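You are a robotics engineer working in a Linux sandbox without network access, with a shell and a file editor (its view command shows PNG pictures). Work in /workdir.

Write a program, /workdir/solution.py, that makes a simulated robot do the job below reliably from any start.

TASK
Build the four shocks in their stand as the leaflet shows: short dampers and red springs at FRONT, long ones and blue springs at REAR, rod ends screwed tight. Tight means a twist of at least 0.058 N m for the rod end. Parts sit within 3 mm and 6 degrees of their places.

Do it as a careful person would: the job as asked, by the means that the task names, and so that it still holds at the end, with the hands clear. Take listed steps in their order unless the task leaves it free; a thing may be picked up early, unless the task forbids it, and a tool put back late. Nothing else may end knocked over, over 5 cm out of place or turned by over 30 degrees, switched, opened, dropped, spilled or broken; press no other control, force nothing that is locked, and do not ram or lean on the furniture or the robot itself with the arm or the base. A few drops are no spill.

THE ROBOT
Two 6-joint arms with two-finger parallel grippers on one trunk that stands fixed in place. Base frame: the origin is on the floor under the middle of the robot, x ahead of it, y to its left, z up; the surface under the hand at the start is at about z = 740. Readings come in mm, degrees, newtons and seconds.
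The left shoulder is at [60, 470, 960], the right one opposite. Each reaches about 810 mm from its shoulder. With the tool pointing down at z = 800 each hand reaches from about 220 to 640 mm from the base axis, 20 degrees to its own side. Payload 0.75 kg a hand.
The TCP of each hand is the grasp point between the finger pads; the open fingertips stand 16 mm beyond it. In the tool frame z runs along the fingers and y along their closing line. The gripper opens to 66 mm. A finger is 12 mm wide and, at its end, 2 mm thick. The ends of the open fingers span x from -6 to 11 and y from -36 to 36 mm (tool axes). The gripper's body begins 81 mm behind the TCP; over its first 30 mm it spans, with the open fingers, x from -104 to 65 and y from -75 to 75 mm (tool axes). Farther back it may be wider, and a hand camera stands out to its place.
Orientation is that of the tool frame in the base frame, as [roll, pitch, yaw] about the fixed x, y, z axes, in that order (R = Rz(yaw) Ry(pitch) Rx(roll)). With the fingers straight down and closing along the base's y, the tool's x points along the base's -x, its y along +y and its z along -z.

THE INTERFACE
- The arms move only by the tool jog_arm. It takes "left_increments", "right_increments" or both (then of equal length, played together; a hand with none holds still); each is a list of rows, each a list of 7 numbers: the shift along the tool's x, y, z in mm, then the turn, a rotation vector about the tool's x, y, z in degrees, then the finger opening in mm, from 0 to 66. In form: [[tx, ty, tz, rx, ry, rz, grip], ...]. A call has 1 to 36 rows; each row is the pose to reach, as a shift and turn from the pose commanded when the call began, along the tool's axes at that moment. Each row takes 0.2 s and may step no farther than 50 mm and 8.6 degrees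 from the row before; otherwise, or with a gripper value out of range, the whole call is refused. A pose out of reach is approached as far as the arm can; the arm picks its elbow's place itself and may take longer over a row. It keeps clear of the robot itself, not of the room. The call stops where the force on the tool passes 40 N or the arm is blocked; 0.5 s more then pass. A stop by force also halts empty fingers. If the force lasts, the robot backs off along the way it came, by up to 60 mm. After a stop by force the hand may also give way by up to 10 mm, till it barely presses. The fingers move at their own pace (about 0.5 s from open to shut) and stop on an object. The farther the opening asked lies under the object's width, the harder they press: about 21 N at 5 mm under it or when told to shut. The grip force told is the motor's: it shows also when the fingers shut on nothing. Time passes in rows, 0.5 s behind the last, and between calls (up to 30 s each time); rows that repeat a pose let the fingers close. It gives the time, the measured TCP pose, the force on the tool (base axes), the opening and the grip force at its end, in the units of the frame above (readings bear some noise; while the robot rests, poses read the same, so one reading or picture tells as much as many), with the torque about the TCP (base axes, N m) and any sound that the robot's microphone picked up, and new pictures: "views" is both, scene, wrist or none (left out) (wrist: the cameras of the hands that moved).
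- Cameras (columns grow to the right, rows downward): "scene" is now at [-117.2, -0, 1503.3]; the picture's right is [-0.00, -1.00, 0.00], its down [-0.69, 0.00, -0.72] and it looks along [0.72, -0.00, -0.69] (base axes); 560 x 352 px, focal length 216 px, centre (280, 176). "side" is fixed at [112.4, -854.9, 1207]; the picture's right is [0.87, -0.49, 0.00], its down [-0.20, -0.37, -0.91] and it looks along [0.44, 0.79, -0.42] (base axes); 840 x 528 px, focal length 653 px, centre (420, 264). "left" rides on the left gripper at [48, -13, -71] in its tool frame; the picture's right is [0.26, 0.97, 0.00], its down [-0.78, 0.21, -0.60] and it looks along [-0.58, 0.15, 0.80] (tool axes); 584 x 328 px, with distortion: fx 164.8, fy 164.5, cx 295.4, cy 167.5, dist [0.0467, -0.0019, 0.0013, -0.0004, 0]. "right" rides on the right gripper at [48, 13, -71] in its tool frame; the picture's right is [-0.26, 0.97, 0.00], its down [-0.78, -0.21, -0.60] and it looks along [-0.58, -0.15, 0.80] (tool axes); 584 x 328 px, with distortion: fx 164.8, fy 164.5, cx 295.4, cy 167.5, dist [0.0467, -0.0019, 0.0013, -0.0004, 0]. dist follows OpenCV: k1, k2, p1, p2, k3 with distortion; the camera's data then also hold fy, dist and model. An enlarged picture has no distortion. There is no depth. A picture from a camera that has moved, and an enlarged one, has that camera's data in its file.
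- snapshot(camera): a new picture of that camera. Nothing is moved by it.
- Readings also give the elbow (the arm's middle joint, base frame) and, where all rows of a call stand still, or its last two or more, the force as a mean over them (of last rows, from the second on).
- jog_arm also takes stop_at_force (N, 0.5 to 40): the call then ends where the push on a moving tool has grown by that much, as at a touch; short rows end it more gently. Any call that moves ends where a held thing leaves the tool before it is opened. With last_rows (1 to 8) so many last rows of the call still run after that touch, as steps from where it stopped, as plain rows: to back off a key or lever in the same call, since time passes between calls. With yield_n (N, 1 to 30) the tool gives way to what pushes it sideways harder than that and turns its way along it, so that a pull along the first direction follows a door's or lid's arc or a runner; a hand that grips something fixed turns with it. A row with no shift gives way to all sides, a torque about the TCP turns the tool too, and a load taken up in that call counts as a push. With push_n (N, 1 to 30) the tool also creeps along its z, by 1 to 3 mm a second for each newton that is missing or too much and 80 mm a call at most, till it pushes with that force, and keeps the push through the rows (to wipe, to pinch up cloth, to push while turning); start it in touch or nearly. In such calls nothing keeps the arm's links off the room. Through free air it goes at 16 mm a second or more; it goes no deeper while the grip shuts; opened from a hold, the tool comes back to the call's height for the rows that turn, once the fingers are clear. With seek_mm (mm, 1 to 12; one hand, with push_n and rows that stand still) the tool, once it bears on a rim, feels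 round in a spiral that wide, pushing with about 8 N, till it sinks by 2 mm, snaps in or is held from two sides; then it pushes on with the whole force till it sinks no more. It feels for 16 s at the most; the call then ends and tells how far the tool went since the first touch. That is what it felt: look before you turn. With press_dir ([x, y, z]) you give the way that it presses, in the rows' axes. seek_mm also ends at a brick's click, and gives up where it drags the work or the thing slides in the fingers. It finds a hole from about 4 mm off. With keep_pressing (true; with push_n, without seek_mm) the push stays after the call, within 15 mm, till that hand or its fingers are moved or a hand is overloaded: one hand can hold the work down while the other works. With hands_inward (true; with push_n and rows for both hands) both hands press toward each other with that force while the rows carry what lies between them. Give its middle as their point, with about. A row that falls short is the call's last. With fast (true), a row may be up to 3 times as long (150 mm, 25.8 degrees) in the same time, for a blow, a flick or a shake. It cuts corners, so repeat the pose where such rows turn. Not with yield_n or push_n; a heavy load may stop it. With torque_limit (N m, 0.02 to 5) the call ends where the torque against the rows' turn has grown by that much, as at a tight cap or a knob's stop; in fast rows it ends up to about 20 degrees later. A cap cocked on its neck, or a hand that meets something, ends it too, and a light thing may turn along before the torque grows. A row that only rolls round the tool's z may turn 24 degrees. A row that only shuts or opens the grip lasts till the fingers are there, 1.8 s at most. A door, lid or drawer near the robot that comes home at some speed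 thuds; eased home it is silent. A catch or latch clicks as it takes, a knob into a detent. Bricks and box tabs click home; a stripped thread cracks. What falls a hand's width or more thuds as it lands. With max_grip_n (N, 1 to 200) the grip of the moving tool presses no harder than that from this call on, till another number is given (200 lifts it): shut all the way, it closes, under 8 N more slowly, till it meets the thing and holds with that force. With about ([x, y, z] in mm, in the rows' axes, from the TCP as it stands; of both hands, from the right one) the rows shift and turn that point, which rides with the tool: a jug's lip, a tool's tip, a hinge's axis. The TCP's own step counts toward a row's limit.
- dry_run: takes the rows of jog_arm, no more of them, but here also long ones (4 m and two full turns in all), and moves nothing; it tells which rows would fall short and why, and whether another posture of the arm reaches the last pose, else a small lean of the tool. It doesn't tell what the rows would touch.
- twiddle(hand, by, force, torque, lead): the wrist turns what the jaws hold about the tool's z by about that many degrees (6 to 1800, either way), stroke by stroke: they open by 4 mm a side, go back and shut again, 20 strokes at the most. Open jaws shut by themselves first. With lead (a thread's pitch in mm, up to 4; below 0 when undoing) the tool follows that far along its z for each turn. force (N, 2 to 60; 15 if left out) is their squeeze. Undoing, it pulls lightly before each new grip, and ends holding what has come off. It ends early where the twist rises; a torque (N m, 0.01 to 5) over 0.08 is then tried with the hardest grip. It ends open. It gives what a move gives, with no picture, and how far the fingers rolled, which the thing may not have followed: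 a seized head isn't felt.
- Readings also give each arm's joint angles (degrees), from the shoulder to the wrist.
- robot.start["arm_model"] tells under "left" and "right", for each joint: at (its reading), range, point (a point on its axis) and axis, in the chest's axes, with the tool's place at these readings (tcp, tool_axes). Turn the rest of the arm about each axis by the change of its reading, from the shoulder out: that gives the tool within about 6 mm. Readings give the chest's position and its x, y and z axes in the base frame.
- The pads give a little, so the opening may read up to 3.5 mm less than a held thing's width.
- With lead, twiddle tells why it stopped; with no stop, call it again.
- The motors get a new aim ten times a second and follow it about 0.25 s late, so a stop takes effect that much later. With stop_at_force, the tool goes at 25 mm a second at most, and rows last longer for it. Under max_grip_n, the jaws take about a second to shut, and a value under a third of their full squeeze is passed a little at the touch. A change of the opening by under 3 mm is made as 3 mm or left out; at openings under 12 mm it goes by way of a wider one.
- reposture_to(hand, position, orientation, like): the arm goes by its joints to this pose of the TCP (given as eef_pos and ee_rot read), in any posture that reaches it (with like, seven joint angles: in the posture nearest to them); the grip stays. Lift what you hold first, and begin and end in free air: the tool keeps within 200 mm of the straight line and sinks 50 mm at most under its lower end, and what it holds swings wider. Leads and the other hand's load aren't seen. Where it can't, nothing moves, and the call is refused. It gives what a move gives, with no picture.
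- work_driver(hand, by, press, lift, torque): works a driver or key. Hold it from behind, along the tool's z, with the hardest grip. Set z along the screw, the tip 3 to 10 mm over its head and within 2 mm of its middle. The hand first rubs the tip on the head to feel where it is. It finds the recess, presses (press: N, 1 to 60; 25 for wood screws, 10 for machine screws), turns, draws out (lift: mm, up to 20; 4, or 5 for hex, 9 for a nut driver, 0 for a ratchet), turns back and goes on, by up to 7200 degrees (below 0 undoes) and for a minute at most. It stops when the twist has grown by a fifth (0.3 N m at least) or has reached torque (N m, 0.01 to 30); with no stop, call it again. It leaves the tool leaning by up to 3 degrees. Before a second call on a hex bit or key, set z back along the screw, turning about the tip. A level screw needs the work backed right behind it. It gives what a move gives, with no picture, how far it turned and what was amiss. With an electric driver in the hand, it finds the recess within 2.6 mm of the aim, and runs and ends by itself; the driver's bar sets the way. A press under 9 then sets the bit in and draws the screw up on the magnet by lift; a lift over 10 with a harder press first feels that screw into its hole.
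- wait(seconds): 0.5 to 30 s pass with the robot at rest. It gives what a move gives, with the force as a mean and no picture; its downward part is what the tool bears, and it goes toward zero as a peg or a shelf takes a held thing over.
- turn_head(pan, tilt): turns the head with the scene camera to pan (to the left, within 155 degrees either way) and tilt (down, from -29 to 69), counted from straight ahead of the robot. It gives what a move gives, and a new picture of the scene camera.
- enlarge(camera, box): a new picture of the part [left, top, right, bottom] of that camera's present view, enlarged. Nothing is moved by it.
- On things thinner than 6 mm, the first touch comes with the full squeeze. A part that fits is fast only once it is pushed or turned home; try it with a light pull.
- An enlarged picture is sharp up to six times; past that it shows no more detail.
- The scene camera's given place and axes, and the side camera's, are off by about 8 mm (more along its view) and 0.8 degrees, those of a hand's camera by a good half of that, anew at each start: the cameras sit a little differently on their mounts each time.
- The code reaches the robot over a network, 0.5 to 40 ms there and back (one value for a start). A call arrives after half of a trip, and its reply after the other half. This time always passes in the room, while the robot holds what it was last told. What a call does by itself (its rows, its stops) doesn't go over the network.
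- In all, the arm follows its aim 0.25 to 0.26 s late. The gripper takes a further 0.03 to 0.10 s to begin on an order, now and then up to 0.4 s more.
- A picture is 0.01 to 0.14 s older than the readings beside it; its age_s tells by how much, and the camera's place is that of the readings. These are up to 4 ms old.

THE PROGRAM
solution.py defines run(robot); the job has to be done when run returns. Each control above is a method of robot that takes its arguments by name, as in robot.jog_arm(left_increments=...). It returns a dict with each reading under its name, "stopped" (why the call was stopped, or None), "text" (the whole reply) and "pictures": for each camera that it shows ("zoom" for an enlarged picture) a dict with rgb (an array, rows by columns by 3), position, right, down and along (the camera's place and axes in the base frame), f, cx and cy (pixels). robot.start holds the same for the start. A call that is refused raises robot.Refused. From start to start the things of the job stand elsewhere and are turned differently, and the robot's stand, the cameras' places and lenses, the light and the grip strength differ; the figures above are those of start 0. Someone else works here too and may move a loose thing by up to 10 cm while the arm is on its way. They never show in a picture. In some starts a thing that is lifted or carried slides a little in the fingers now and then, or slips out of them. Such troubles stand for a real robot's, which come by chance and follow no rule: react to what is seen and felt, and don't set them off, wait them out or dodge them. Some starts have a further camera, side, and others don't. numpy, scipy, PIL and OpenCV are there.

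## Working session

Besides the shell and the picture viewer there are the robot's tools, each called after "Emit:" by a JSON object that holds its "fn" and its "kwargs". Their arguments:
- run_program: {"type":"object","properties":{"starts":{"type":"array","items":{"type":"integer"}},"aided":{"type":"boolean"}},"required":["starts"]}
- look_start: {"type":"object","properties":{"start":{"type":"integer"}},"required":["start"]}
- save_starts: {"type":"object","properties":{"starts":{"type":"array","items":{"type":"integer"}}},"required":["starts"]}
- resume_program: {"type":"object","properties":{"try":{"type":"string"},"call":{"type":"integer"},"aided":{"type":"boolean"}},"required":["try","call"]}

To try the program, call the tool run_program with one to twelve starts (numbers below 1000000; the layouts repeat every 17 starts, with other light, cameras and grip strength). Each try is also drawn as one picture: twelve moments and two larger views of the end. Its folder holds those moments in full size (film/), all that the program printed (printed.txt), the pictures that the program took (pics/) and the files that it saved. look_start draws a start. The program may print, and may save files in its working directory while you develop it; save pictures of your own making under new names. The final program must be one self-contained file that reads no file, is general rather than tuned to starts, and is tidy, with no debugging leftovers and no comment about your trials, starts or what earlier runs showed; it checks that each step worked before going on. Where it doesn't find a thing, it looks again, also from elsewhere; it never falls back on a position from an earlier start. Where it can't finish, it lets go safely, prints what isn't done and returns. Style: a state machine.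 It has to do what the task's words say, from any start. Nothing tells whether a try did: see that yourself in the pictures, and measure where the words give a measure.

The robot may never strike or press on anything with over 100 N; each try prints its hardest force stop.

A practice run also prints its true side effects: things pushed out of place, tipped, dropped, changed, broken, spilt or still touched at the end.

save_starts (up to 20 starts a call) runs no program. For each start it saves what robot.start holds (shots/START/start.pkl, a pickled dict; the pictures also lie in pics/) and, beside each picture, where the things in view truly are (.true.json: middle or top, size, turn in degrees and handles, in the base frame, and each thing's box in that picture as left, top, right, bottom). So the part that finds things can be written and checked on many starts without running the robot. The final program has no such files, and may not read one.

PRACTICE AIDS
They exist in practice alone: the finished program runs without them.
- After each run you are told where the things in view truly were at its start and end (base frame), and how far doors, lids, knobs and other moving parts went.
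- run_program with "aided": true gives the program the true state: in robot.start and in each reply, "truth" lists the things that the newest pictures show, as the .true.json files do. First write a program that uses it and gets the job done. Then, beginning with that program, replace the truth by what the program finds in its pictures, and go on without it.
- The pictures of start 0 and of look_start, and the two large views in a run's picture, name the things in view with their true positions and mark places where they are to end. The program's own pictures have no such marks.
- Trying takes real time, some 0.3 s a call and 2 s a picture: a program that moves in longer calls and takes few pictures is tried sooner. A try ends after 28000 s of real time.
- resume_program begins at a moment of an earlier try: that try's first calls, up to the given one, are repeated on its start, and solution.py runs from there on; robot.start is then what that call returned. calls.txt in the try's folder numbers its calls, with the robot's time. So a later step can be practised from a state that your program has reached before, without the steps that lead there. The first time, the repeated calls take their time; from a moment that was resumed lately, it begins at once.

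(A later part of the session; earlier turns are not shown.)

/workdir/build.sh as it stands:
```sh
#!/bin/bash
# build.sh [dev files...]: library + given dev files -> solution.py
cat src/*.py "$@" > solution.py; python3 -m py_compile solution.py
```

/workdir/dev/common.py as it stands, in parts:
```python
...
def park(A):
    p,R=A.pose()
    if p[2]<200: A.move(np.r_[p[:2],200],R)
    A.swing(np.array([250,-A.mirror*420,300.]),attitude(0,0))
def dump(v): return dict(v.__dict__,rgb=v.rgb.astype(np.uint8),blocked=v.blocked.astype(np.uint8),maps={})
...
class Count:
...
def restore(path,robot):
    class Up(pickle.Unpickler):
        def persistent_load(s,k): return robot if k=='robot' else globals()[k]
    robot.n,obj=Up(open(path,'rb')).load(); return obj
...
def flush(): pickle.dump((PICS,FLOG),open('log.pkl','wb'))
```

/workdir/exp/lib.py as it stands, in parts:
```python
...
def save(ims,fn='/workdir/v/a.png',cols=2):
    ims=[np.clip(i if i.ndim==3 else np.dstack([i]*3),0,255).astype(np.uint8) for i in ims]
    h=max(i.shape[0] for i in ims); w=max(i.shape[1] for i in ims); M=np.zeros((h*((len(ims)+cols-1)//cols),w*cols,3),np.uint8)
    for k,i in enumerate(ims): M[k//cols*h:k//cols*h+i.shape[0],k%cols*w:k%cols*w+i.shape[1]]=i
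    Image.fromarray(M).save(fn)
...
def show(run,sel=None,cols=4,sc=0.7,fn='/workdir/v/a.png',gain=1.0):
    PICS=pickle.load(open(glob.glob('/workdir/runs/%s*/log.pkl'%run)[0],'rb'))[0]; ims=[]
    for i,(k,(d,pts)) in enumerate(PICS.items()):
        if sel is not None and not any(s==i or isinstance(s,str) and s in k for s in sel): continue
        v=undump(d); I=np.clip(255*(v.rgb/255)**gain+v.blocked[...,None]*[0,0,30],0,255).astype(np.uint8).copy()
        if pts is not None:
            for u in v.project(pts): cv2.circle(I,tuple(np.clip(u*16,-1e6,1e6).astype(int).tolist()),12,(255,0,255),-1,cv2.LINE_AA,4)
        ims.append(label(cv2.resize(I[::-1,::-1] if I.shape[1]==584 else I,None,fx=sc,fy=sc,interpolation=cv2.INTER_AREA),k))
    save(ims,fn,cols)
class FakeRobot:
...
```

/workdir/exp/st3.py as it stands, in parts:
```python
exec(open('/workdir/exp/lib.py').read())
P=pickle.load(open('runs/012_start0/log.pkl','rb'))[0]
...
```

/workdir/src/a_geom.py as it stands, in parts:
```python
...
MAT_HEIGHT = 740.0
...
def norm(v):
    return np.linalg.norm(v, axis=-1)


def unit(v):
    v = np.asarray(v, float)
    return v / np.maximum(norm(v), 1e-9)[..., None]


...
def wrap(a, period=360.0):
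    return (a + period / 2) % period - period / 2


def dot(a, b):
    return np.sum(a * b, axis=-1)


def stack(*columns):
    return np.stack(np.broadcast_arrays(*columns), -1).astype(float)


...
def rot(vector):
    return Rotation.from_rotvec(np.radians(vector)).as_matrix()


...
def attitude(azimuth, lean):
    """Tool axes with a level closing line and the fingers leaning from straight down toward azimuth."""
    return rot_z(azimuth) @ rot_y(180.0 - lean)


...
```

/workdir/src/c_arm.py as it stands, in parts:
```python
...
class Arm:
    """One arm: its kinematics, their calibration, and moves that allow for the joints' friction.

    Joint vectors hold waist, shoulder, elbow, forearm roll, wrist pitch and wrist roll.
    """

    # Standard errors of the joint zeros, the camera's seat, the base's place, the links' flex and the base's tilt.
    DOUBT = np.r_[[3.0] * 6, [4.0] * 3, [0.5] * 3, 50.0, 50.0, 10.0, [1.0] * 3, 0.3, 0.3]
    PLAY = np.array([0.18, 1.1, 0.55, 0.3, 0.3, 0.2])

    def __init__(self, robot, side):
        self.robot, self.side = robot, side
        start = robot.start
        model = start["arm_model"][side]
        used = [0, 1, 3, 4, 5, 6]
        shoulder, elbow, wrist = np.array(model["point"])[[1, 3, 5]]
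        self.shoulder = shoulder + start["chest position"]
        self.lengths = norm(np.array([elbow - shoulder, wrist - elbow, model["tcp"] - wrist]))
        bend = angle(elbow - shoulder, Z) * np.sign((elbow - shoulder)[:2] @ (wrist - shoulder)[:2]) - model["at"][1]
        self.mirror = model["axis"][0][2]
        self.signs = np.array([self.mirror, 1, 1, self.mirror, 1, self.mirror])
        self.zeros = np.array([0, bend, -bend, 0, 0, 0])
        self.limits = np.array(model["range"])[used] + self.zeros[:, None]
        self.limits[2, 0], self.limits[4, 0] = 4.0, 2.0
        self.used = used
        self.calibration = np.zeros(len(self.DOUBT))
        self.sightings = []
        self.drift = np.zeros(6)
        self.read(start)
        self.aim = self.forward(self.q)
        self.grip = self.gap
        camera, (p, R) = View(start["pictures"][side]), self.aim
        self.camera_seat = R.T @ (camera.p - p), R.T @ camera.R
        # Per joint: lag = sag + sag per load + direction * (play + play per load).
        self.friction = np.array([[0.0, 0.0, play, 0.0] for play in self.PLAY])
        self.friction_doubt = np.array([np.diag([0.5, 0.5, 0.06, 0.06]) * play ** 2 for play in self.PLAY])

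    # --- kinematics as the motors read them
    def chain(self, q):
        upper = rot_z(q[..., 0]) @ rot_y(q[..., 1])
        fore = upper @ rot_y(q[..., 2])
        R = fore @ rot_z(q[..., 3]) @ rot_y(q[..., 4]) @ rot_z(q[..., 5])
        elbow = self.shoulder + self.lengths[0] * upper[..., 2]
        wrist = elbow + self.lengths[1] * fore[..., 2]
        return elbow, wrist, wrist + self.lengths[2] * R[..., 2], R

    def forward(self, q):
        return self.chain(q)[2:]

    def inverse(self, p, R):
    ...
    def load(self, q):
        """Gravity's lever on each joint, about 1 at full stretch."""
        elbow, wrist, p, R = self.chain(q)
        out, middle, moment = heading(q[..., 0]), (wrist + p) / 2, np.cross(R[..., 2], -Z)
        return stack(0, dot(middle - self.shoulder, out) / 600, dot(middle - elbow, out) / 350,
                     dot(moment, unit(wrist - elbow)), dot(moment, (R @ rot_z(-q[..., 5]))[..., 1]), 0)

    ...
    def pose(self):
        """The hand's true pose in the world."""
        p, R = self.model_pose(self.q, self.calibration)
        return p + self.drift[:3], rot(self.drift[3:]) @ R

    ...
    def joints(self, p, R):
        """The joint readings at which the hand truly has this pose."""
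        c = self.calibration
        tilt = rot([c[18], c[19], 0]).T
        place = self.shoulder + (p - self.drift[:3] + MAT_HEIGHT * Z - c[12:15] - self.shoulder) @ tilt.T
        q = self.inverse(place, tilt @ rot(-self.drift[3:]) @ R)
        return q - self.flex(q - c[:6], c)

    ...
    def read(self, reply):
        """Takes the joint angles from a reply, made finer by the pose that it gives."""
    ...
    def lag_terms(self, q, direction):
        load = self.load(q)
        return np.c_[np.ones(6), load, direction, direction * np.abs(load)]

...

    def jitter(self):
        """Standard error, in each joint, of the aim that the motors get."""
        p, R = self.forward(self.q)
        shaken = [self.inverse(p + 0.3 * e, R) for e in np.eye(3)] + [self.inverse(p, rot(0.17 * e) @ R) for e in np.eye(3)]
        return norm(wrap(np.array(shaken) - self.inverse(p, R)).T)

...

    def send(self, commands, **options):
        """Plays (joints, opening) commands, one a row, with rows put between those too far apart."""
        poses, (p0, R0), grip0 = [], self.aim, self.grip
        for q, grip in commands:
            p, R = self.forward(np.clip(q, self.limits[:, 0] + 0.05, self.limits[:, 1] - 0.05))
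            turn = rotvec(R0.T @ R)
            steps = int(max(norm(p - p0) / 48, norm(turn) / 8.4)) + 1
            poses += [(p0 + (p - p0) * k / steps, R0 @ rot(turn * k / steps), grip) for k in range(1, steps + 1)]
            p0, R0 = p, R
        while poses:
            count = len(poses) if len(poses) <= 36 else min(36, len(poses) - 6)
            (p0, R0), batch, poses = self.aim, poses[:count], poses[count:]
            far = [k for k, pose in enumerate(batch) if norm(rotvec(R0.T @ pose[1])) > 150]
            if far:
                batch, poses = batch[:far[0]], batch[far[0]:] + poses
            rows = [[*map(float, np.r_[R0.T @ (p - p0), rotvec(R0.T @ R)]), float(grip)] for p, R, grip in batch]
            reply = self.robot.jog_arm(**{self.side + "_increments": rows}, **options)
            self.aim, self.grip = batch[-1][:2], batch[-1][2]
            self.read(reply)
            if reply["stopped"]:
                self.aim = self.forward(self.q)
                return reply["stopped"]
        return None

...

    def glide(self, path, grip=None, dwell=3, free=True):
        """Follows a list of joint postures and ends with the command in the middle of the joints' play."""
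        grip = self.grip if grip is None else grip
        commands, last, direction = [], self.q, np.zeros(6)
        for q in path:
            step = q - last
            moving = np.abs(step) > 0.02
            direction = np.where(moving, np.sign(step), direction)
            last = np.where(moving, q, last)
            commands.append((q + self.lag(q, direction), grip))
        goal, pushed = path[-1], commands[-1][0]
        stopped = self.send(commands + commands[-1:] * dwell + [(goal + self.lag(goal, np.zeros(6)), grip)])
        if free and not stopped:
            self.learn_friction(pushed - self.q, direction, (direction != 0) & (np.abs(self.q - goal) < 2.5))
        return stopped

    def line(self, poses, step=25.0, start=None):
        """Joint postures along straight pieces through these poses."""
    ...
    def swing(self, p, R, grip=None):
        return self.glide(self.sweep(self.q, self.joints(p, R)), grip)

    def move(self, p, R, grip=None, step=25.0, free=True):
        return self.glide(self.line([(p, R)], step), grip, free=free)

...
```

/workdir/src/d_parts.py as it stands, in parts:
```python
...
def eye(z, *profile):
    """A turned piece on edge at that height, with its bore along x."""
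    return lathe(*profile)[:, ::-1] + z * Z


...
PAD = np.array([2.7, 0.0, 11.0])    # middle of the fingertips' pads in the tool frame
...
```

```bash
cd /workdir && grep -l y1ramp runs/*/printed.txt; f=$(grep -l y1ramp runs/*/printed.txt | head -1); cat $f; python3 - $f <<'E'
import pickle,sys,numpy as np
np.set_printoptions(precision=2,suppress=True,linewidth=220)
O=pickle.load(open(sys.argv[1].replace('printed.txt','log.pkl'),'rb'))
for k,js in [('y.1',[0]),('y.25',[0]),('y1ramp',[0]),('roll.1',[5]),('roll1',[5,3]),('pitch.05',[4]),('pitch.2',[4,2]),('pitch-.2',[4,2])]:
    for j in js: print(k,j,np.round(np.diff(O[k][:,j])*100).astype(int))
E
```

```text
runs/009_start0/printed.txt
still mean [ 0. -0.  1. -0.  1. -1.] sd [0. 1. 1. 0. 1. 2.]
y.1 mean [ 1. -0. -1. -1.  0.  1.] sd [2. 2. 3. 1. 3. 4.]
y.25 mean [ 2. -0.  2. -1. -1.  2.] sd [3. 1. 6. 2. 3. 5.]
y.5 mean [ 5. -0. -0. -3.  0.  7.] sd [5. 2. 1. 3. 1. 5.]
y1 mean [11.  0. -2. -6.  2. 13.] sd [2. 2. 3. 2. 3. 3.]
y1ramp mean [11.  1. -4. -5.  1. 13.] sd [4. 1. 6. 3. 4. 4.]
y-1 mean [-11.   0.   2.   6.  -1. -14.] sd [ 7.  2.  5.  4.  5. 10.]
roll.1 mean [ 0. -0. -0. -0. -0. 10.] sd [ 0.  1.  2.  1.  2. 13.]
roll1 mean [ -0.  -0.   4.  -1.  -2. 102.] sd [ 1.  1. 10.  9. 22. 15.]
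pitch.05 mean [-0. -0.  5.  2.  3.  0.] sd [ 1.  3. 14.  5. 18.  1.]
pitch.2 mean [ 1. -0.  1.  8. 20. -3.] sd [ 2.  1.  5.  9. 17. 12.]
pitch-.2 mean [ -1.   0.  -1.  -8. -18.   4.] sd [ 5.  2.  5. 13. 19. 12.]
zigzag mean [-0.  0.  0. -0. -1.  0.] sd [1. 2. 9. 1. 3. 1.]
zigzagsmall mean [ 0.  0.  0. -1.  0.  0.] sd [1. 0. 0. 2. 1. 1.]
y.1 0 [ 0  4 12  1  2 -1  1  1  4 10  1  0  4  0  0  3  1  1  1  0  0  5  2  1  0  0  0  0  0  1  1  0  1  0 -2  4  1  1  2  0  1  1  0  7  1]
y.25 0 [12  1  0  0  0  1  1  0  1  6  9  1  1  1  0  1  1  1]
y1ramp 0 [17 18  6 10  5 14 15  8 10  9  9 12 19  4 13  7 15  5]
roll.1 5 [  0 -19   0  19   0   9   0  10  38   0   0   0  29   0   4  28  10   0]
roll1 5 [124  97 132  51  89  98 125 104 102 103  79  88 132 109  81  92 109 100]
roll1 3 [-17  -2  -9   3  47  -8  -6 -10  -7  -8  12   5  -9  -9   7  12 -11   8]
pitch.05 4 [  0  -1  20   0   0   0   0   1   0  53  15  -2 -16   1   0 -34   1   1  -1  -1   0   1  -7  29]
pitch.2 4 [  0  29   3 101   6 -14  25   1  38  22   6  38   5  -2  31  17   2  50]
pitch.2 2 [ -2  -4   1 -50  -4   9   2  12   8  -9  -3  -2  -1   3  -2   0   7   0]
pitch-.2 4 [ 17   1   0 -47 -12 -12   7  -8 -42 -13 -43  -6 -41   0 -34   1 -39   0]
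pitch-.2 2 [-15  -6 -13   2  -2  -4  -2 -15  -5  -3   8   2   1   0  -4  -2   2   0]
```

```bash
cd /workdir && cat > exp/fr.py <<'E'
exec(open('/workdir/exp/lib.py').read())
F=[]
for r in sys.argv[1:]: F+=pickle.load(open(glob.glob('runs/%s*/log.pkl'%r)[0],'rb'))[1]
ims=[]
for side in('left','right'):
  for j in (0,1,2,3,4):
    I=np.full((330,280,3),255,np.uint8); lo,hi={0:(-.6,.6),1:(-3.5,1),2:(-2,1.5)}.get(j,(-1.5,1.5))
    for y in np.arange(-4,2,.5 if j else .1):
        r=int((hi-y)/(hi-lo)*330); cv2.line(I,(0,r),(280,r),(200,200,200) if abs(y)>1e-6 else (0,0,0)); cv2.putText(I,'%.1f'%y,(0,r),0,.35,(0,0,0))
    last=None
    for s,q,lag,d,slid,load,pred,jit in F:
        if s!=side: continue
        dq=abs(q-last)[j] if last is not None else 9; last=q
        if d[j]==0: continue
        x=load[j] if j else load[1]
        cv2.circle(I,(int(140+x*130) if j==3 else int(20+x*220),int((hi-lag[j])/(hi-lo)*330)),3 if dq>3 else 2,(255,0,0) if d[j]>0 else (0,0,255),1 if dq>3 else -1)
    cv2.putText(I,side+str(j),(100,14),0,.5,(0,0,0)); ims.append(I)
save(ims,cols=5)
E
python3 exp/fr.py 012 013
```

```text
(no output)
```

View /workdir/v/a.png

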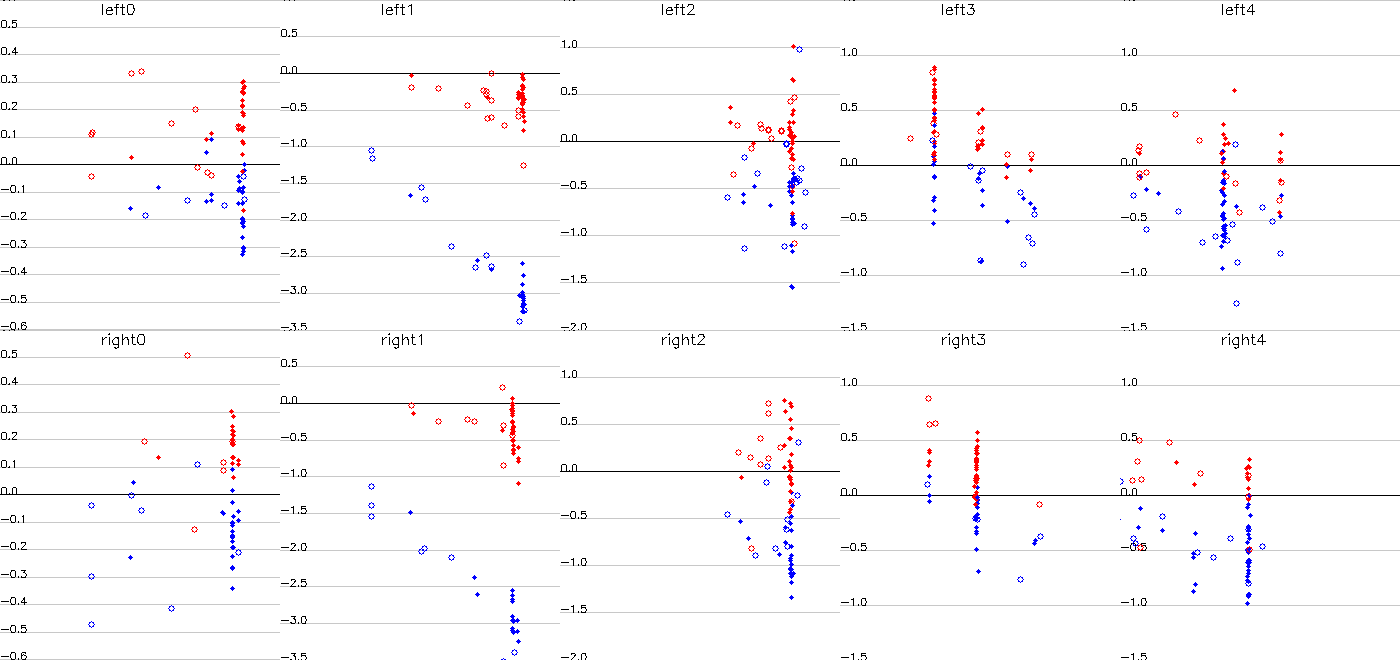

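```bash
cd /workdir && python3 - <<'E'
s=open('src/c_arm.py').read()
s=s.replace('''    PLAY = np.array([0.18, 1.1, 0.55, 0.3, 0.3, 0.2])
''','''    # Per joint: lag = sag + sag per load + direction * (play + play per load), and how far each term is in doubt.
    FRICTION = np.array([[0, 0, 0.15, 0], [0, -1.65, 0.15, 1.15], [0, -0.3, 0.2, 0.2],
                         [0, -0.8, 0.2, 0.1], [0, -0.3, 0.2, 0.1], [0, 0, 0.2, 0]])
    FRICTION_DOUBT = np.outer([0.05, 0.3, 0.15, 0.12, 0.12, 0.08], [0.7, 1.0, 0.5, 0.7])
''')
s=s.replace('''        # Per joint: lag = sag + sag per load + direction * (play + play per load).
        self.friction = np.array([[0.0, 0.0, play, 0.0] for play in self.PLAY])
        self.friction_doubt = np.array([np.diag([0.5, 0.5, 0.06, 0.06]) * play ** 2 for play in self.PLAY])
''','''        self.friction = self.FRICTION.copy()
        self.friction_doubt = np.array([np.diag(row ** 2) for row in self.FRICTION_DOUBT])
''')
old=s[s.index('    def jitter(self):'):s.index('    def send(self')]
s=s.replace(old,'''    def jitter(self, turning=True):
        """Standard error, in each joint, of the aim that the motors get; it is less while the aim does not turn."""
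        p, R = self.forward(self.q)
        shaken = [self.inverse(p + 0.3 * e, R) for e in np.eye(3)] + [self.inverse(p, rot(0.25 * turning * e) @ R) for e in np.eye(3)]
        return norm(wrap(np.array(shaken) - self.inverse(p, R)).T)

    def learn_friction(self, lag, direction, pushed):
        terms, jitter = self.lag_terms(self.q, direction), self.jitter()
        for j in np.flatnonzero(pushed):
            doubt = self.friction_doubt[j] + np.diag((0.06 * self.FRICTION_DOUBT[j]) ** 2)
            variance = terms[j] @ doubt @ terms[j] + jitter[j] ** 2 + 0.06 ** 2
            surprise = lag[j] - self.friction[j] @ terms[j]
            gain = doubt @ terms[j] / (variance * max(1.0, surprise ** 2 / variance / 4))
            self.friction[j] += gain * surprise
            self.friction_doubt[j] = doubt - np.outer(gain, terms[j] @ doubt)

''')
s=s.replace('''    def glide(self, path, grip=None, dwell=3, free=True):
        """Follows a list of joint postures and ends with the command in the middle of the joints' play."""''','''    def glide(self, path, grip=None, dwell=3, free=True, relax=True):
        """Follows a list of joint postures; relaxing, it ends with the command in the middle of the joints' play."""''')
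s=s.replace("+ [(goal + self.lag(goal, np.zeros(6)), grip)])","+ [(goal + self.lag(goal, np.zeros(6)), grip)] * relax)")
s+='''
class Descent:
    """Lowers a point of the tool in fine steps that leave the commanded orientation as it is."""

    def __init__(self, arm, point, start, R):
        self.arm, self.point = arm, point
        p = start - R @ point
        arm.move(p + 6 * Z, R)
        before = arm.q
        arm.glide(arm.line([(p, R)]), relax=False)
        self.bias, self.doubt = np.zeros(6), arm.jitter() ** 2
        self.learn(before)

    def place(self):
        p, R = self.arm.pose()
        return p + R @ self.point

    def band(self):
        return [self.arm.lag(self.arm.q, np.full(6, sign)) + self.bias for sign in (-1.0, 1.0)]

    def learn(self, before):
        """Shifts the joints' play so that it explains which of them moved."""
        arm, (low, high) = self.arm, self.band()
        lag, moved = arm.inverse(*arm.aim) - arm.q, arm.q - before
        expected = np.where(moved > 0.025, high, np.where(moved < -0.025, low, np.clip(lag, low, high)))
        doubt = self.doubt + 0.03 ** 2
        gain = np.where(expected != lag, doubt / (doubt + arm.jitter(turning=False) ** 2), 0)
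        self.bias, self.doubt = self.bias + gain * (lag - expected), doubt * (1 - gain)

    def step(self, goal, free=True):
        """Gives the shift that is foreseen to bring the point nearest to goal; returns where it has come."""
        arm, (low, high) = self.arm, self.band()
        (aim, axes), (p, R) = arm.aim, arm.forward(arm.q)
        wanted = p + R @ self.point + (goal - self.place()) @ (arm.pose()[1] @ R.T)
        shift, cube = np.zeros(3), np.stack(np.meshgrid(*[np.linspace(-1, 1, 11)] * 3), -1).reshape(-1, 3)
        for span in (5.0, 1.2, 0.3):
            shifts = shift + span * cube
            command = arm.inverse(aim + shifts, axes)
            p, R = arm.forward(np.clip(arm.q, command - high, command - low))
            cost = norm((p + R @ self.point - wanted) * [1, 1, 0.4]) ** 2 + 0.004 * norm(shifts) ** 2
            shift = shifts[cost.argmin()]
        before = arm.q
        arm.send([(arm.inverse(aim + shift, axes), arm.grip)] * 2)
        if free:
            self.learn(before)
        return self.place()

'''
open('src/c_arm.py','w').write(s)
E
cat > dev/t6.py <<'E'
def run(robot):
    robot=Count(robot); s=restore('/workdir/runs/012_start0/ck_cal.pkl',robot); L,Rr=s.L,s.Rr
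    for A,az,ln,z,dn in [(L,-20,40,100,54),(Rr,45,30,120,18)]:
        A.friction=A.FRICTION.copy(); A.friction_doubt=np.array([np.diag(r**2) for r in A.FRICTION_DOUBT])
        R=attitude(az,ln); T=np.array([505.5,-22.5,z]); out=unit((T-A.shoulder)*[1,1,0]); fr=np.array([out,np.cross(Z,out),Z]).T; pt=PAD-R.T@Z*dn
        A.swing(T+60*Z-R@pt,R)
        for rep in range(7):
            D=Descent(A,pt,T+14*Z-1.5*out,R); o=[(D.place()-T)@fr]
            for h in (10,7,4,2,.5,-1,-3,-6): o.append((D.step(T+h*Z)-T)@fr)
            print(A.side,' | '.join('%4.1f %4.1f %4.1f'%tuple(x) for x in o))
        print('play',A.lag(A.q,np.ones(6)),A.lag(A.q,-np.ones(6)),'jit',A.jitter(False))
        park(A)
    flush()
E
./build.sh dev/common.py dev/ops.py dev/t6.py
```

```text
(no output)
```

Emit:
{"fn": "resume_program", "kwargs": {"try": "012_start0", "call": 46}}

```text
start 0: the program ran to its end; ended at 276 s after 146 calls; force stops 0; side effects: none; picture: runs/014_start0/film.png
truly, at the start (base frame, mm): short damper middle [596.0, 191.0, 801.0], turned -100.0 degrees; red spring middle [484.0, 225.0, 769.0], turned -122.0 degrees; spring cup middle [481.0, -481.0, 747.0], turned -16.0 degrees; short damper middle [597.0, 287.0, 801.0], turned -93.0 degrees; red spring middle [359.0, 242.0, 769.0], turned -51.0 degrees; spring cup middle [553.0, -74.0, 747.0], turned 103.0 degrees; long damper middle [596.0, 239.0, 809.0], turned -86.0 degrees; blue spring middle [400.0, 164.0, 777.0], turned 67.0 degrees; spring cup middle [305.0, -265.0, 747.0], turned -77.0 degrees; long damper middle [595.0, 143.0, 809.0], turned -79.0 degrees; blue spring middle [509.0, 155.0, 777.0], turned 105.0 degrees; spring cup middle [447.0, -57.0, 747.0], turned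 -5.0 degrees; rod end middle [545.0, -289.0, 766.0], turned -97.0 degrees; rod end middle [549.0, -331.0, 766.0], turned -87.0 degrees; rod end middle [553.0, -372.0, 766.0], turned -77.0 degrees; rod end middle [579.0, -476.0, 745.0], turned -148.0 degrees
truly, at the end (base frame, mm): short damper middle [596.0, 191.0, 801.0], turned -100.0 degrees; red spring middle [484.0, 225.0, 769.0], turned -122.0 degrees; spring cup middle [481.0, -481.0, 747.0], turned -16.0 degrees; short damper middle [597.0, 287.0, 801.0], turned -93.0 degrees; red spring middle [359.0, 242.0, 769.0], turned -51.0 degrees; spring cup middle [553.0, -74.0, 747.0], turned 103.0 degrees; long damper middle [596.0, 239.0, 809.0], turned -86.0 degrees; blue spring middle [400.0, 164.0, 777.0], turned 67.0 degrees; spring cup middle [305.0, -265.0, 747.0], turned -77.0 degrees; long damper middle [595.0, 143.0, 809.0], turned -79.0 degrees; blue spring middle [509.0, 155.0, 777.0], turned 105.0 degrees; spring cup middle [447.0, -57.0, 747.0], turned -5.0 degrees; rod end middle [545.0, -289.0, 766.0], turned -97.0 degrees; rod end middle [549.0, -331.0, 766.0], turned -87.0 degrees; rod end middle [553.0, -372.0, 766.0], turned -77.0 degrees; rod end middle [579.0, -476.0, 745.0], turned -148.0 degrees
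left  1.5  0.3 23.2 | -3.6  2.0  8.3 | -3.0  0.7  6.7 | -0.8  0.2  6.7 | -0.8  0.4 -3.6 | -0.8 -1.0 -1.9 | -0.7 -0.8 -1.8 | -0.0 -0.5 -5.9 |  0.2 -0.3 -6.2
left  0.8  1.2 18.2 | -1.0  0.4 12.5 |  0.9  0.0 11.1 |  2.4  0.5  6.3 |  0.6  0.3  2.6 |  0.0  0.4  0.1 | -0.3  0.7 -1.4 | -0.5 -0.0 -3.4 | -0.9  0.3 -6.9
left -1.1  0.3 17.2 | -0.1  0.5 12.6 |  0.3  0.3  8.0 |  0.5  0.0  7.2 | -1.2  0.1 -0.4 |  0.0 -0.6  1.7 |  0.4 -0.4  1.7 |  0.5 -0.2 -0.8 | -2.3  0.3 -8.7
left -3.0  1.0 13.8 | -1.6  1.2  9.1 | -1.3  0.4  4.0 | -1.2  0.2  0.3 | -0.9  0.1 -1.3 | -0.1 -0.6 -0.9 |  0.3 -0.7 -1.1 |  0.8 -0.5 -2.5 |  1.5 -0.6 -5.6
left  1.0 -0.6 19.9 |  2.9 -0.7 16.7 |  2.7  1.9 13.1 |  1.4  1.6  8.3 |  0.9  0.7  4.8 |  0.6  0.5  2.3 |  0.7  0.7  0.0 |  0.1  0.3 -3.8 | -1.0  0.4 -11.2
left -2.4  0.0 11.1 | -1.1  0.1 10.2 | -0.7  0.1  7.6 |  0.5  0.3  6.8 |  0.4  0.9  4.3 | -0.6  0.8 -0.3 | -1.6  0.7 -1.6 |  0.0  0.3 -2.2 | -0.1  0.6 -5.4
left -0.0  0.1 19.7 | -2.2  1.4 10.4 | -0.5  0.4  5.9 | -1.8  0.4  2.1 | -1.3  0.3  0.6 | -0.2  0.3  1.1 |  0.7  0.4  0.2 |  0.4 -0.1 -2.2 |  0.6  0.0 -5.4
play [ 0.14 -0.64  0.3   0.47  0.13  0.2 ] [-0.14 -2.99 -0.82  0.   -0.37 -0.23] jit [0.03 0.08 0.14 0.05 0.07 0.07]
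right -0.4  1.5 15.2 | -0.2 -0.4 11.8 |  0.6 -0.0  8.0 | -0.6  0.2  3.0 | -1.2  0.1  0.1 | -1.1  0.3 -0.9 | -1.0 -0.6 -2.7 | -1.5 -0.0 -7.5 | -1.0 -0.0 -7.1
right -1.0 -0.8 16.6 | -3.6  0.9  8.4 | -2.5  1.0  9.8 | -2.4  0.1  6.6 | -1.8  0.1  4.7 | -0.6  0.5  3.8 | -0.0  0.3  2.5 |  0.3  0.3  0.2 | -0.2  0.5 -3.8
right -1.6 -0.8 13.8 | -0.8  1.8 10.2 |  0.6  0.1  6.4 |  0.7 -0.2  6.0 | -0.7 -0.2  0.4 | -0.6 -0.2 -0.4 | -1.1 -0.1 -3.4 | -0.9 -0.0 -4.4 | -1.5 -0.1 -12.3
right -1.6  2.3 13.9 | -0.9 -1.1 10.2 | -0.5  0.7  5.9 |  1.8 -0.1  6.4 | -1.2 -0.1  0.5 | -1.2  0.0 -1.2 | -1.0  0.1 -3.1 | -1.0  0.1 -2.8 | -0.8  0.1 -5.4
right -2.0  0.0 12.4 |  0.1 -0.0 10.3 |  0.4  0.1  8.0 | -0.5  0.5  3.1 | -0.6 -0.6  3.1 |  0.2  0.7  2.3 | -0.1 -0.9  0.3 | -1.5  0.2 -4.8 | -1.2  0.3 -6.8
right -2.4 -2.4 12.7 | -0.5  1.3 10.4 |  0.5  1.1  8.6 | -1.5  1.0  2.6 | -0.6  0.1  2.6 |  0.1  0.0  2.4 |  0.2 -0.0 -1.2 |  0.2 -0.1 -3.7 |  1.2 -0.1 -5.3
right -0.3 -0.4 14.1 |  0.5 -1.5 12.0 |  0.1  1.1  7.7 | -0.5  1.2  2.4 | -0.5  1.2  2.0 | -0.2  0.3  2.1 |  0.1  0.1  1.8 |  0.2  0.1 -2.3 | -2.0 -0.6 -9.0
play [ 0.14 -0.66  0.54  0.22 -0.04  0.23] [-0.14 -3.28 -0.25 -0.19 -0.54 -0.17] jit [0.03 0.07 0.12 0.02 0.07 0.05]
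```

```bash
cd /workdir && cat > dev/t6.py <<'E'
def run(robot):
    robot=Count(robot); s=restore('/workdir/runs/012_start0/ck_cal.pkl',robot); A=s.Rr; OUT={}
    A.friction=A.FRICTION.copy(); A.friction_doubt=np.array([np.diag(r**2) for r in A.FRICTION_DOUBT])
    R=attitude(45,30); T=np.array([505.5,-22.5,130]); out=unit((T-A.shoulder)*[1,1,0])
    def series(name,d,n,rows=1):
        A.swing(T+50*Z,R); A.glide(A.line([(T+30*Z,R)]),relax=False); L=[]
        for k in range(n):
            p,Q=A.aim; A.send([(A.inverse(p+d*(i+1)/rows,Q),A.grip) for i in range(rows)]); r=A.reply
            L.append((A.inverse(*A.aim),A.q,r['clock'],r['right_contact_force'],r['right_wrist_torque']))
        OUT[name]=L
    series('down1',-Z,30); series('down2',-2*Z,20); series('down2slow',-2*Z,20,5); series('down.2',-.2*Z,40); series('out',0.7*out-0.7*Z,25); series('in',-0.4*out-2*Z,20); series('wait',0*Z,10,3)
    pickle.dump(OUT,open('log.pkl','wb'))
E
./build.sh dev/common.py dev/ops.py dev/t6.py
```

```text
(no output)
```

Emit:
{"fn": "resume_program", "kwargs": {"try": "012_start0", "call": 46}}

```text
start 0: the program ran to its end; ended at 268 s after 179 calls; force stops 0; side effects: none; picture: runs/015_start0/film.png
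truly, at the start (base frame, mm): short damper middle [596.0, 191.0, 801.0], turned -100.0 degrees; red spring middle [484.0, 225.0, 769.0], turned -122.0 degrees; spring cup middle [481.0, -481.0, 747.0], turned -16.0 degrees; short damper middle [597.0, 287.0, 801.0], turned -93.0 degrees; red spring middle [359.0, 242.0, 769.0], turned -51.0 degrees; spring cup middle [553.0, -74.0, 747.0], turned 103.0 degrees; long damper middle [596.0, 239.0, 809.0], turned -86.0 degrees; blue spring middle [400.0, 164.0, 777.0], turned 67.0 degrees; spring cup middle [305.0, -265.0, 747.0], turned -77.0 degrees; long damper middle [595.0, 143.0, 809.0], turned -79.0 degrees; blue spring middle [509.0, 155.0, 777.0], turned 105.0 degrees; spring cup middle [447.0, -57.0, 747.0], turned -5.0 degrees; rod end middle [545.0, -289.0, 766.0], turned -97.0 degrees; rod end middle [549.0, -331.0, 766.0], turned -87.0 degrees; rod end middle [553.0, -372.0, 766.0], turned -77.0 degrees; rod end middle [579.0, -476.0, 745.0], turned -148.0 degrees
truly, at the end (base frame, mm): short damper middle [596.0, 191.0, 801.0], turned -100.0 degrees; red spring middle [484.0, 225.0, 769.0], turned -122.0 degrees; spring cup middle [481.0, -481.0, 747.0], turned -16.0 degrees; short damper middle [597.0, 287.0, 801.0], turned -93.0 degrees; red spring middle [359.0, 242.0, 769.0], turned -51.0 degrees; spring cup middle [553.0, -74.0, 747.0], turned 103.0 degrees; long damper middle [596.0, 239.0, 809.0], turned -86.0 degrees; blue spring middle [400.0, 164.0, 777.0], turned 67.0 degrees; spring cup middle [305.0, -265.0, 747.0], turned -77.0 degrees; long damper middle [595.0, 143.0, 809.0], turned -79.0 degrees; blue spring middle [509.0, 155.0, 777.0], turned 105.0 degrees; spring cup middle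 [447.0, -57.0, 747.0], turned -5.0 degrees; rod end middle [545.0, -289.0, 766.0], turned -97.0 degrees; rod end middle [549.0, -331.0, 766.0], turned -87.0 degrees; rod end middle [553.0, -372.0, 766.0], turned -77.0 degrees; rod end middle [579.0, -476.0, 745.0], turned -148.0 degrees
```

```bash
cd /workdir && cat > exp/f2.py <<'E'
exec(open('/workdir/exp/lib.py').read())
O=pickle.load(open(sorted(glob.glob('runs/*/log.pkl'))[-1],'rb')); A=Arm(FakeRobot(),'right'); out=unit(np.array([445,448,0.]))
f=lambda x:' '.join('%4d'%round(v) for v in x)
for k,L in O.items():
    c=np.array([l[0] for l in L]); q=np.array([l[1] for l in L]); P=A.forward(q)[0]-A.forward(c)[0]; print(k,'dcmd',(c[-1]-c[0])/(len(c)-1))
    for j in (1,2,4): print('  dq',j,f(np.diff(q[:,j])*100)[:150]); 
    print('  rad ',f((P@out-P[0]@out)[1:]*10)[:150]); print('  z   ',f((P[:,2]-P[0,2])[1:]*10)[:150])
E
python3 exp/f2.py
```

```text
down1 dcmd [-0.    0.07  0.08  0.01 -0.14 -0.01]
  dq 1   32   18    1   12    4   19    2   -1    0    5    1    9   13   21   17    5    7    6    4   18    1   10   12    4    4   12    0    2    9
  dq 2   -1   -4    1   -4   -3   -2   -1    9   30   -1    3    4    7    0   -4    3    8    0    5    1    5   -2    4    5   11    5   14   13   18
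  dq 4    1   -1   -8  -22   -8  -20  -11  -10  -40   -1   -7  -19  -22  -20   -4  -17   -4  -16  -18    1  -11  -14   -7  -18  -15  -11  -23  -16  -33
  rad    -3   -3   -1    5    9   13   17   16   15   15   15   18   20   23   24   27   24   28   30   26   27   31   30   32   31   30   30   28   28
  z     -24  -31  -21  -18   -9  -15   -5    2   -2    4   12   12    7   -2   -7   -1   -4    2    7   -4    4    7    3    8    9    4    8    9    3
down2 dcmd [-0.    0.14  0.14  0.01 -0.28 -0.02]
  dq 1    2    7   20    9   13    1   17   30   10   21   12   19   16    7   14   19    1    5   17
  dq 2    2   26    6    5    1   57    4   -7    6    8    9    6   -4   25   11   25   44   24    8
  dq 4  -17  -31  -17  -19  -12  -65  -14  -26  -24  -21  -21  -25  -12  -45  -22  -43  -35  -39  -19
  rad     4    1    2    4    6   -1   -1    6    9    9    9   11   14   15   14   12    1    0   -1
  z      20   20   17   27   34   25   26   22   31   26   30   29   36   39   40   30   25   30   29
down2slow dcmd [-0.    0.14  0.15  0.01 -0.28 -0.02]
  dq 1    3   21    6   14    2    3   16   19    7    7   14   11   24   19   30   12    5   19   11
  dq 2   64    2   -1   14   17   16    5    5   35   17   11   39   22    4   -6    1    8   26    3
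  dq 4  -47   -1   -8  -37  -36  -17  -23  -24  -39  -36  -15  -49  -45   -4    1  -31  -41  -40   -7
  rad   -14  -17  -15  -12   -9  -11   -9   -6  -12   -9  -12  -17  -17  -21  -23  -16   -8  -12  -14
  z     -18  -23   -7   -6    7   16   18   18   13   20   20   10   -3   -6  -15   -3   13    1    8
down.2 dcmd [ 0.    0.01  0.02  0.   -0.03 -0.  ]
  dq 1   -2    4    0   -2    4    1    0    3    1   -1    0    2   -1    4    2    3    0    2    3   -2    1    0    2    0    2    2    2    2    2    0 
  dq 2   18   20   13   10    3   10    4   16    5    1    5   -2    6   -2   -4   -3    1    0   -2    9   -1    5    1    4    1   -1    2    0    1   -2 
  dq 4  -23   -9  -10   -9    2   -9   -4   -7   -5    1   -6   -2   -3   -3    4    0   -7   -1  -12   -9   -1  -16    1   -4   -1    2   -1   -1   -1   -5 
  rad    -1   -7  -10  -11  -13  -15  -16  -21  -22  -22  -23  -22  -23  -22  -22  -21  -20  -20  -16  -16  -16  -13  -14  -15  -15  -16  -16  -16  -17  -15 
  z      -4  -19  -24  -25  -30  -34  -34  -45  -47  -45  -45  -44  -44  -45  -43  -42  -40  -40  -38  -38  -36  -35  -36  -36  -37  -37  -38  -38  -39  -35 
out dcmd [ 0.    0.21 -0.25 -0.    0.04  0.  ]
  dq 1    0   29   14   24   21   22    9    5   37   22   28   20   31    4   37   12   33   44    4   15   16    1   41   18
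  dq 2    3    0    1   -5   -6  -26   -2   -2  -48  -15  -43  -16  -47   -3  -59   -9  -36  -70   -9    1  -15   -3  -40  -18
  dq 4  -15   -6    0   -8   -2   -1    0   -3    2   -6    6   -5    3   -1   22    3   -1   23    8   -9    4   -2    1    5
  rad    -4  -12  -21  -27  -33  -31  -38  -44  -35  -37  -31  -32  -23  -29  -22  -28  -23  -13  -19  -26  -30  -35  -31  -34
  z       7  -17  -26  -41  -53  -53  -54  -51  -53  -60  -56  -60  -56  -52  -50  -51  -56  -55  -48  -57  -59  -51  -63  -65
in dcmd [-0.    0.05  0.3   0.02 -0.36 -0.02]
  dq 1    4   -2    0    3   -1    1    1    3   -1   -1    2    0    2    1    2   -2    4    1   13
  dq 2   49   35   67   27   42   67   42   21   11   33   33   43    6   14   22   69   48   10    0
  dq 4  -42  -16  -61  -29  -49  -46  -39  -38  -19  -36  -35  -40  -11  -35  -41  -49  -36  -27  -22
  rad    -5  -12  -19  -19  -19  -33  -37  -32  -27  -28  -29  -33  -29  -21  -16  -30  -40  -33  -24
  z     -11  -10  -25  -22  -21  -39  -42  -33  -16  -11   -9  -11    5   21   31   16    6   23   32
wait dcmd [ 0.  0.  0. -0.  0.  0.]
  dq 1    2   -5    4    6    3    0    2    5    2
  dq 2    6   14    0    2    0    4    3   -3    1
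  dq 4   -5   -2    4   -8    2    0   -1   -2   -1
  rad    -1   -6   -7   -7   -8   -9  -11   -9  -10
  z      -5   -9  -13  -20  -24  -27  -31  -34  -37
```

```bash
cd /workdir && python3 - <<'E'
s=open('src/c_arm.py').read()
s=s[:s.index('\nclass Descent:')]
s+='''    def spot(self, point):
        """Where that point of the tool is in the world."""
        p, R = self.pose()
        return p + R @ point

    def shift(self, step):
        """Shifts the command without turning it, which keeps the aim steady."""
        p, R = self.aim
        self.send([(self.inverse(p + step, R), self.grip)])

    def line_up(self, point, entry, R):
        """Brings a point of the tool just over entry from one side, so that no joint has to turn back.

        Returns by how much a drop from there is foreseen to miss.
        """
        out = unit((entry - self.shoulder) * [1, 1, 0])
        ways = np.array([out, np.cross(Z, out)])
        slant = (self.shoulder[2] - MAT_HEIGHT - entry[2]) / dot(entry - self.shoulder, out)
        start = entry - R @ point + 7 * Z - [4.5, 3.5] @ ways
        self.move(start + 3 * Z - [4, 3] @ ways, R)
        self.glide(self.line([(start, R)]), relax=False)
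        busy, slack, last = np.ones(2, bool), np.zeros(2), np.full(2, np.inf)
        for _ in range(20):
            offset = self.spot(point) - entry
            short = [slant * np.clip(offset[2], 0, 4), 0] - ways @ offset
            arrived = busy & (short < 0.25)
            busy &= ~arrived
            if not busy.any():
                break
            slack, last = np.where(last - short < 0.1, slack + 0.12, 0), short
            step = np.where(busy, np.clip(0.55 * short, 0.25, 1.6) + slack, arrived * [-0.4, -1.0])
            rise = np.clip(0.6 * (2.5 - offset[2]), -1.2 * step[0], 2 * step[0]) * busy[0]
            self.shift(step @ ways + rise * Z)
        self.shift(arrived * [-0.3, -1.0] @ ways)
        offset = self.spot(point) - entry
        return norm([slant * np.clip(offset[2], 0, 4), 0] - ways @ offset)

'''
open('src/c_arm.py','w').write(s)
E
cat > dev/t6.py <<'E'
def run(robot):
    robot=Count(robot); s=restore('/workdir/runs/012_start0/ck_cal.pkl',robot); L,Rr=s.L,s.Rr
    for A,az,ln,z,dn in [(L,-20,40,60,54),(Rr,45,30,120,18),(Rr,80,30,120,18)]:
        A.friction=A.FRICTION.copy(); A.friction_doubt=np.array([np.diag(r**2) for r in A.FRICTION_DOUBT])
        R=attitude(az,ln); T=np.array([505.5,-22.5,z]); out=unit((T-A.shoulder)*[1,1,0]); fr=np.array([out,np.cross(Z,out),Z]).T; pt=PAD-R.T@Z*dn
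        A.swing(T+60*Z-R@pt,R)
        for rep in range(7):
            n=robot.n; e=A.line_up(pt,T,R); o=[(A.spot(pt)-T)@fr]; n=robot.n-n
            for h in range(5): A.shift(-1.5*Z); o.append((A.spot(pt)-T)@fr)
            print(A.side,n,'%.1f:'%e,' | '.join('%4.1f %4.1f %4.1f'%tuple(x) for x in o))
        park(A)
    flush()
E
./build.sh dev/common.py dev/ops.py dev/t6.py
```

```text
(no output)
```

Emit:
{"fn": "resume_program", "kwargs": {"try": "012_start0", "call": 46}}

```text
start 0: the program ran to its end; ended at 377 s after 288 calls; force stops 0; side effects: none; picture: runs/016_start0/film.png
truly, at the start (base frame, mm): short damper middle [596.0, 191.0, 801.0], turned -100.0 degrees; red spring middle [484.0, 225.0, 769.0], turned -122.0 degrees; spring cup middle [481.0, -481.0, 747.0], turned -16.0 degrees; short damper middle [597.0, 287.0, 801.0], turned -93.0 degrees; red spring middle [359.0, 242.0, 769.0], turned -51.0 degrees; spring cup middle [553.0, -74.0, 747.0], turned 103.0 degrees; long damper middle [596.0, 239.0, 809.0], turned -86.0 degrees; blue spring middle [400.0, 164.0, 777.0], turned 67.0 degrees; spring cup middle [305.0, -265.0, 747.0], turned -77.0 degrees; long damper middle [595.0, 143.0, 809.0], turned -79.0 degrees; blue spring middle [509.0, 155.0, 777.0], turned 105.0 degrees; spring cup middle [447.0, -57.0, 747.0], turned -5.0 degrees; rod end middle [545.0, -289.0, 766.0], turned -97.0 degrees; rod end middle [549.0, -331.0, 766.0], turned -87.0 degrees; rod end middle [553.0, -372.0, 766.0], turned -77.0 degrees; rod end middle [579.0, -476.0, 745.0], turned -148.0 degrees
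truly, at the end (base frame, mm): short damper middle [596.0, 191.0, 801.0], turned -100.0 degrees; red spring middle [484.0, 225.0, 769.0], turned -122.0 degrees; spring cup middle [481.0, -481.0, 747.0], turned -16.0 degrees; short damper middle [597.0, 287.0, 801.0], turned -93.0 degrees; red spring middle [359.0, 242.0, 769.0], turned -51.0 degrees; spring cup middle [553.0, -74.0, 747.0], turned 103.0 degrees; long damper middle [596.0, 239.0, 809.0], turned -86.0 degrees; blue spring middle [400.0, 164.0, 777.0], turned 67.0 degrees; spring cup middle [305.0, -265.0, 747.0], turned -77.0 degrees; long damper middle [595.0, 143.0, 809.0], turned -79.0 degrees; blue spring middle [509.0, 155.0, 777.0], turned 105.0 degrees; spring cup middle [447.0, -57.0, 747.0], turned -5.0 degrees; rod end middle [545.0, -289.0, 766.0], turned -97.0 degrees; rod end middle [549.0, -331.0, 766.0], turned -87.0 degrees; rod end middle [553.0, -372.0, 766.0], turned -77.0 degrees; rod end middle [579.0, -476.0, 745.0], turned -148.0 degrees
left 6 0.2:  1.2 -0.0  9.1 |  1.8 -0.1  9.3 |  2.9 -0.3  9.7 |  2.6 -0.3  7.1 |  3.0 -0.3  6.6 |  2.5 -0.0  3.8
left 7 1.0:  1.8 -0.1  3.6 |  1.8 -0.1  3.5 |  2.9 -0.5  4.0 |  2.8 -0.5  3.5 |  2.8 -0.5  2.1 |  3.1 -0.5  1.0
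left 10 0.2:  0.6 -0.2  2.0 |  1.1 -0.2  1.0 |  1.2 -0.0  1.0 |  2.4 -0.2  1.3 |  1.8 -0.1 -1.1 |  2.4 -0.1 -1.0
left 8 1.7:  2.2  0.5  2.6 |  2.3  0.5  2.5 |  2.3  0.3  1.2 |  3.3  0.1  1.7 |  3.2  0.2 -1.2 |  3.1  0.6 -2.2
left 9 1.1:  1.6  0.7  3.3 |  1.7  0.6  3.0 |  1.4  0.8  1.6 |  0.9  0.5 -0.9 |  1.6  0.6 -0.9 |  3.1  0.2 -0.5
left 7 1.0:  1.3 -0.8  2.7 |  0.8 -0.7  0.5 |  0.9 -0.6  0.2 |  1.7 -0.6  0.6 |  1.5 -0.4 -0.7 |  1.8 -0.5 -1.1
left 7 0.6:  1.2  0.3  3.1 |  1.4  0.4  3.0 |  1.2  0.3  0.3 |  2.5 -0.0  0.9 |  2.7  0.2  0.4 |  2.7  0.2 -0.5
right 7 0.4:  0.4  0.4  2.6 |  0.7  0.4  2.6 |  0.4  0.4  0.5 |  1.5  0.5  0.8 |  1.3  0.5 -0.5 |  2.2  0.6 -1.0
right 11 1.2:  1.6  0.3  2.8 |  1.4  0.2  1.1 |  1.5  0.4  0.5 |  1.9  0.3 -0.4 |  2.4  0.3 -0.3 |  2.9  0.1 -0.4
right 7 0.9:  0.3  0.9  2.3 |  0.3  0.9  2.2 |  0.7  0.9  2.2 |  0.9  0.9  2.1 |  1.8  1.1  2.4 |  1.9  1.2 -1.1
right 7 0.9:  0.7  0.8  2.4 |  0.8  0.9  2.3 |  1.9  1.0  2.7 |  1.1  1.0  0.7 |  1.3  1.0  0.7 |  1.6  1.0 -0.4
right 9 0.3:  0.7  0.1  2.7 |  1.1  0.2  2.7 |  1.4  0.2  2.6 |  1.5  0.3  1.9 |  2.2  0.1  0.2 |  2.9  0.1 -0.3
right 9 0.9:  1.2  0.5  2.7 |  1.2  0.5  2.1 |  2.3  0.2  2.2 |  1.8  0.2  1.2 |  2.7  0.4 -0.1 |  2.0  0.2 -2.4
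right 9 0.5:  0.7 -0.3  2.1 |  0.5 -0.2  0.6 |  0.5 -0.5 -0.2 |  0.3 -0.4 -2.7 |  1.8 -0.3 -1.9 |  2.5 -0.3 -1.7
right 10 0.4:  0.8  0.2  3.1 |  0.7  0.5  1.3 |  0.5  0.2  0.9 |  0.9  0.2  0.7 |  1.9 -0.1 -0.7 |  2.0 -0.0 -2.3
right 8 0.6:  0.9 -0.2  2.0 |  0.9 -0.2  1.8 |  0.9  0.1  0.3 |  1.3 -0.0 -1.3 |  2.1 -0.2 -1.2 |  1.7 -0.4 -2.6
right 9 1.1:  1.3 -0.2  1.2 |  1.2 -0.1  0.5 |  1.4 -0.2  0.3 |  1.7 -0.3  0.1 |  1.8 -0.4 -1.4 |  2.2 -0.5 -3.0
right 8 0.1:  0.4  0.0  2.2 |  0.6 -0.1  1.2 |  0.6 -0.1  0.9 |  1.4 -0.4 -0.3 |  2.0 -0.6 -0.7 |  2.0 -0.6 -2.2
right 7 0.4:  0.9  0.1  3.4 |  0.7  0.1  2.1 |  1.9  0.0  2.3 |  1.6 -0.0  1.0 |  1.3  0.0 -0.3 |  1.7  0.1 -1.1
right 10 0.8:  1.1  0.5  2.8 |  0.9  0.7  1.5 |  1.4  0.5  1.5 |  2.0  0.1  0.8 |  1.9  0.0 -0.6 |  1.8  0.3 -2.3
right 9 1.1:  0.9  0.9  2.1 |  0.9  0.9  2.0 |  1.5  0.7  2.3 |  2.1  0.3  1.5 |  1.8  0.5  0.1 |  1.9  0.4 -0.2
```

```bash
cd /workdir && python3 - <<'E'
s=open('src/c_arm.py').read()
s=s[:s.index('    def line_up(')]
s+='''    def lower(self, point, entry, R, depth, clear=16.0, log=None):
        """Lowers a point of the tool onto entry and up to depth beyond it; returns how deep it got.

        The steps keep within the fan of directions in which no joint has to turn back.
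        """
        out = unit((entry - self.shoulder) * [1, 1, 0])
        side = np.cross(Z, out)
        elbow, wrist = self.chain(self.joints(entry - R @ point, R))[:2]
        least, most = (link[2] / dot(link, out) for link in (wrist - elbow, wrist - self.shoulder))
        slant = min(-0.05, most - 0.15)
        start = entry - R @ point + clear * (Z - slant * out) + 0.8 * out - 2.5 * side
        self.move(start + 6 * Z + 2 * out - 3 * side, R)
        self.glide(self.line([(start, R)]), relax=False)
        parked, last_aside, stalled, lowest = False, np.inf, 0.0, np.inf
        while True:
            offset = self.spot(point) - entry
            if log is not None: log.append(offset @ np.array([out, side, Z]).T)
            height, aside = offset[2], -dot(offset, side)
            if height < lowest - 0.4:
                lowest, stalled = height, 0.0
            if height < -depth or stalled > (4.5 if height < 2 else 9):
                return -height
            down = np.clip(0.3 * abs(height), 1.0, 2.5)
            wide = dot(offset, out) + slant * max(height, 0)
            outward = np.clip(slant * down * (height > 0) - 0.55 * wide * (height > 0), (least - 0.15) * down, most * down)
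            if parked or height < 0.5:
                sideways = 0.0
            elif aside < 0.3:
                parked, sideways = True, -1.0
            else:
                sideways = np.clip(0.55 * aside, 0.2, 1.6) + 0.25 * (last_aside - aside < 0.1)
            self.shift(outward * out + sideways * side - down * Z)
            last_aside, stalled = aside, stalled + down

'''
open('src/c_arm.py','w').write(s)
E
cat > dev/t6.py <<'E'
def run(robot):
    robot=Count(robot); s=restore('/workdir/runs/012_start0/ck_cal.pkl',robot); L,Rr=s.L,s.Rr
    for A,az,ln,z,dn in [(L,-20,40,50,54),(Rr,45,30,120,18),(Rr,80,40,120,18)]:
        A.friction=A.FRICTION.copy(); A.friction_doubt=np.array([np.diag(r**2) for r in A.FRICTION_DOUBT])
        R=attitude(az,ln); T=np.array([505.5,-22.5,z]); pt=PAD-R.T@Z*dn
        A.swing(T+60*Z-R@pt,R)
        for rep in range(8):
            o=[]; A.lower(pt,T,R,5,log=o); o=np.array(o); zz=np.minimum.accumulate(o[:,2])
            print(A.side,len(o),'%4.1f'%o[0,2],' | '.join('%4.1f %4.1f'%tuple(np.interp(-h,-zz,o[:,k]) for k in(0,1)) for h in(30,8,4,2,0,-2,-5)),'%.1f'%o[-1,2])
        park(A)
    flush()
E
./build.sh dev/common.py dev/ops.py dev/t6.py
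```

```text
(no output)
```

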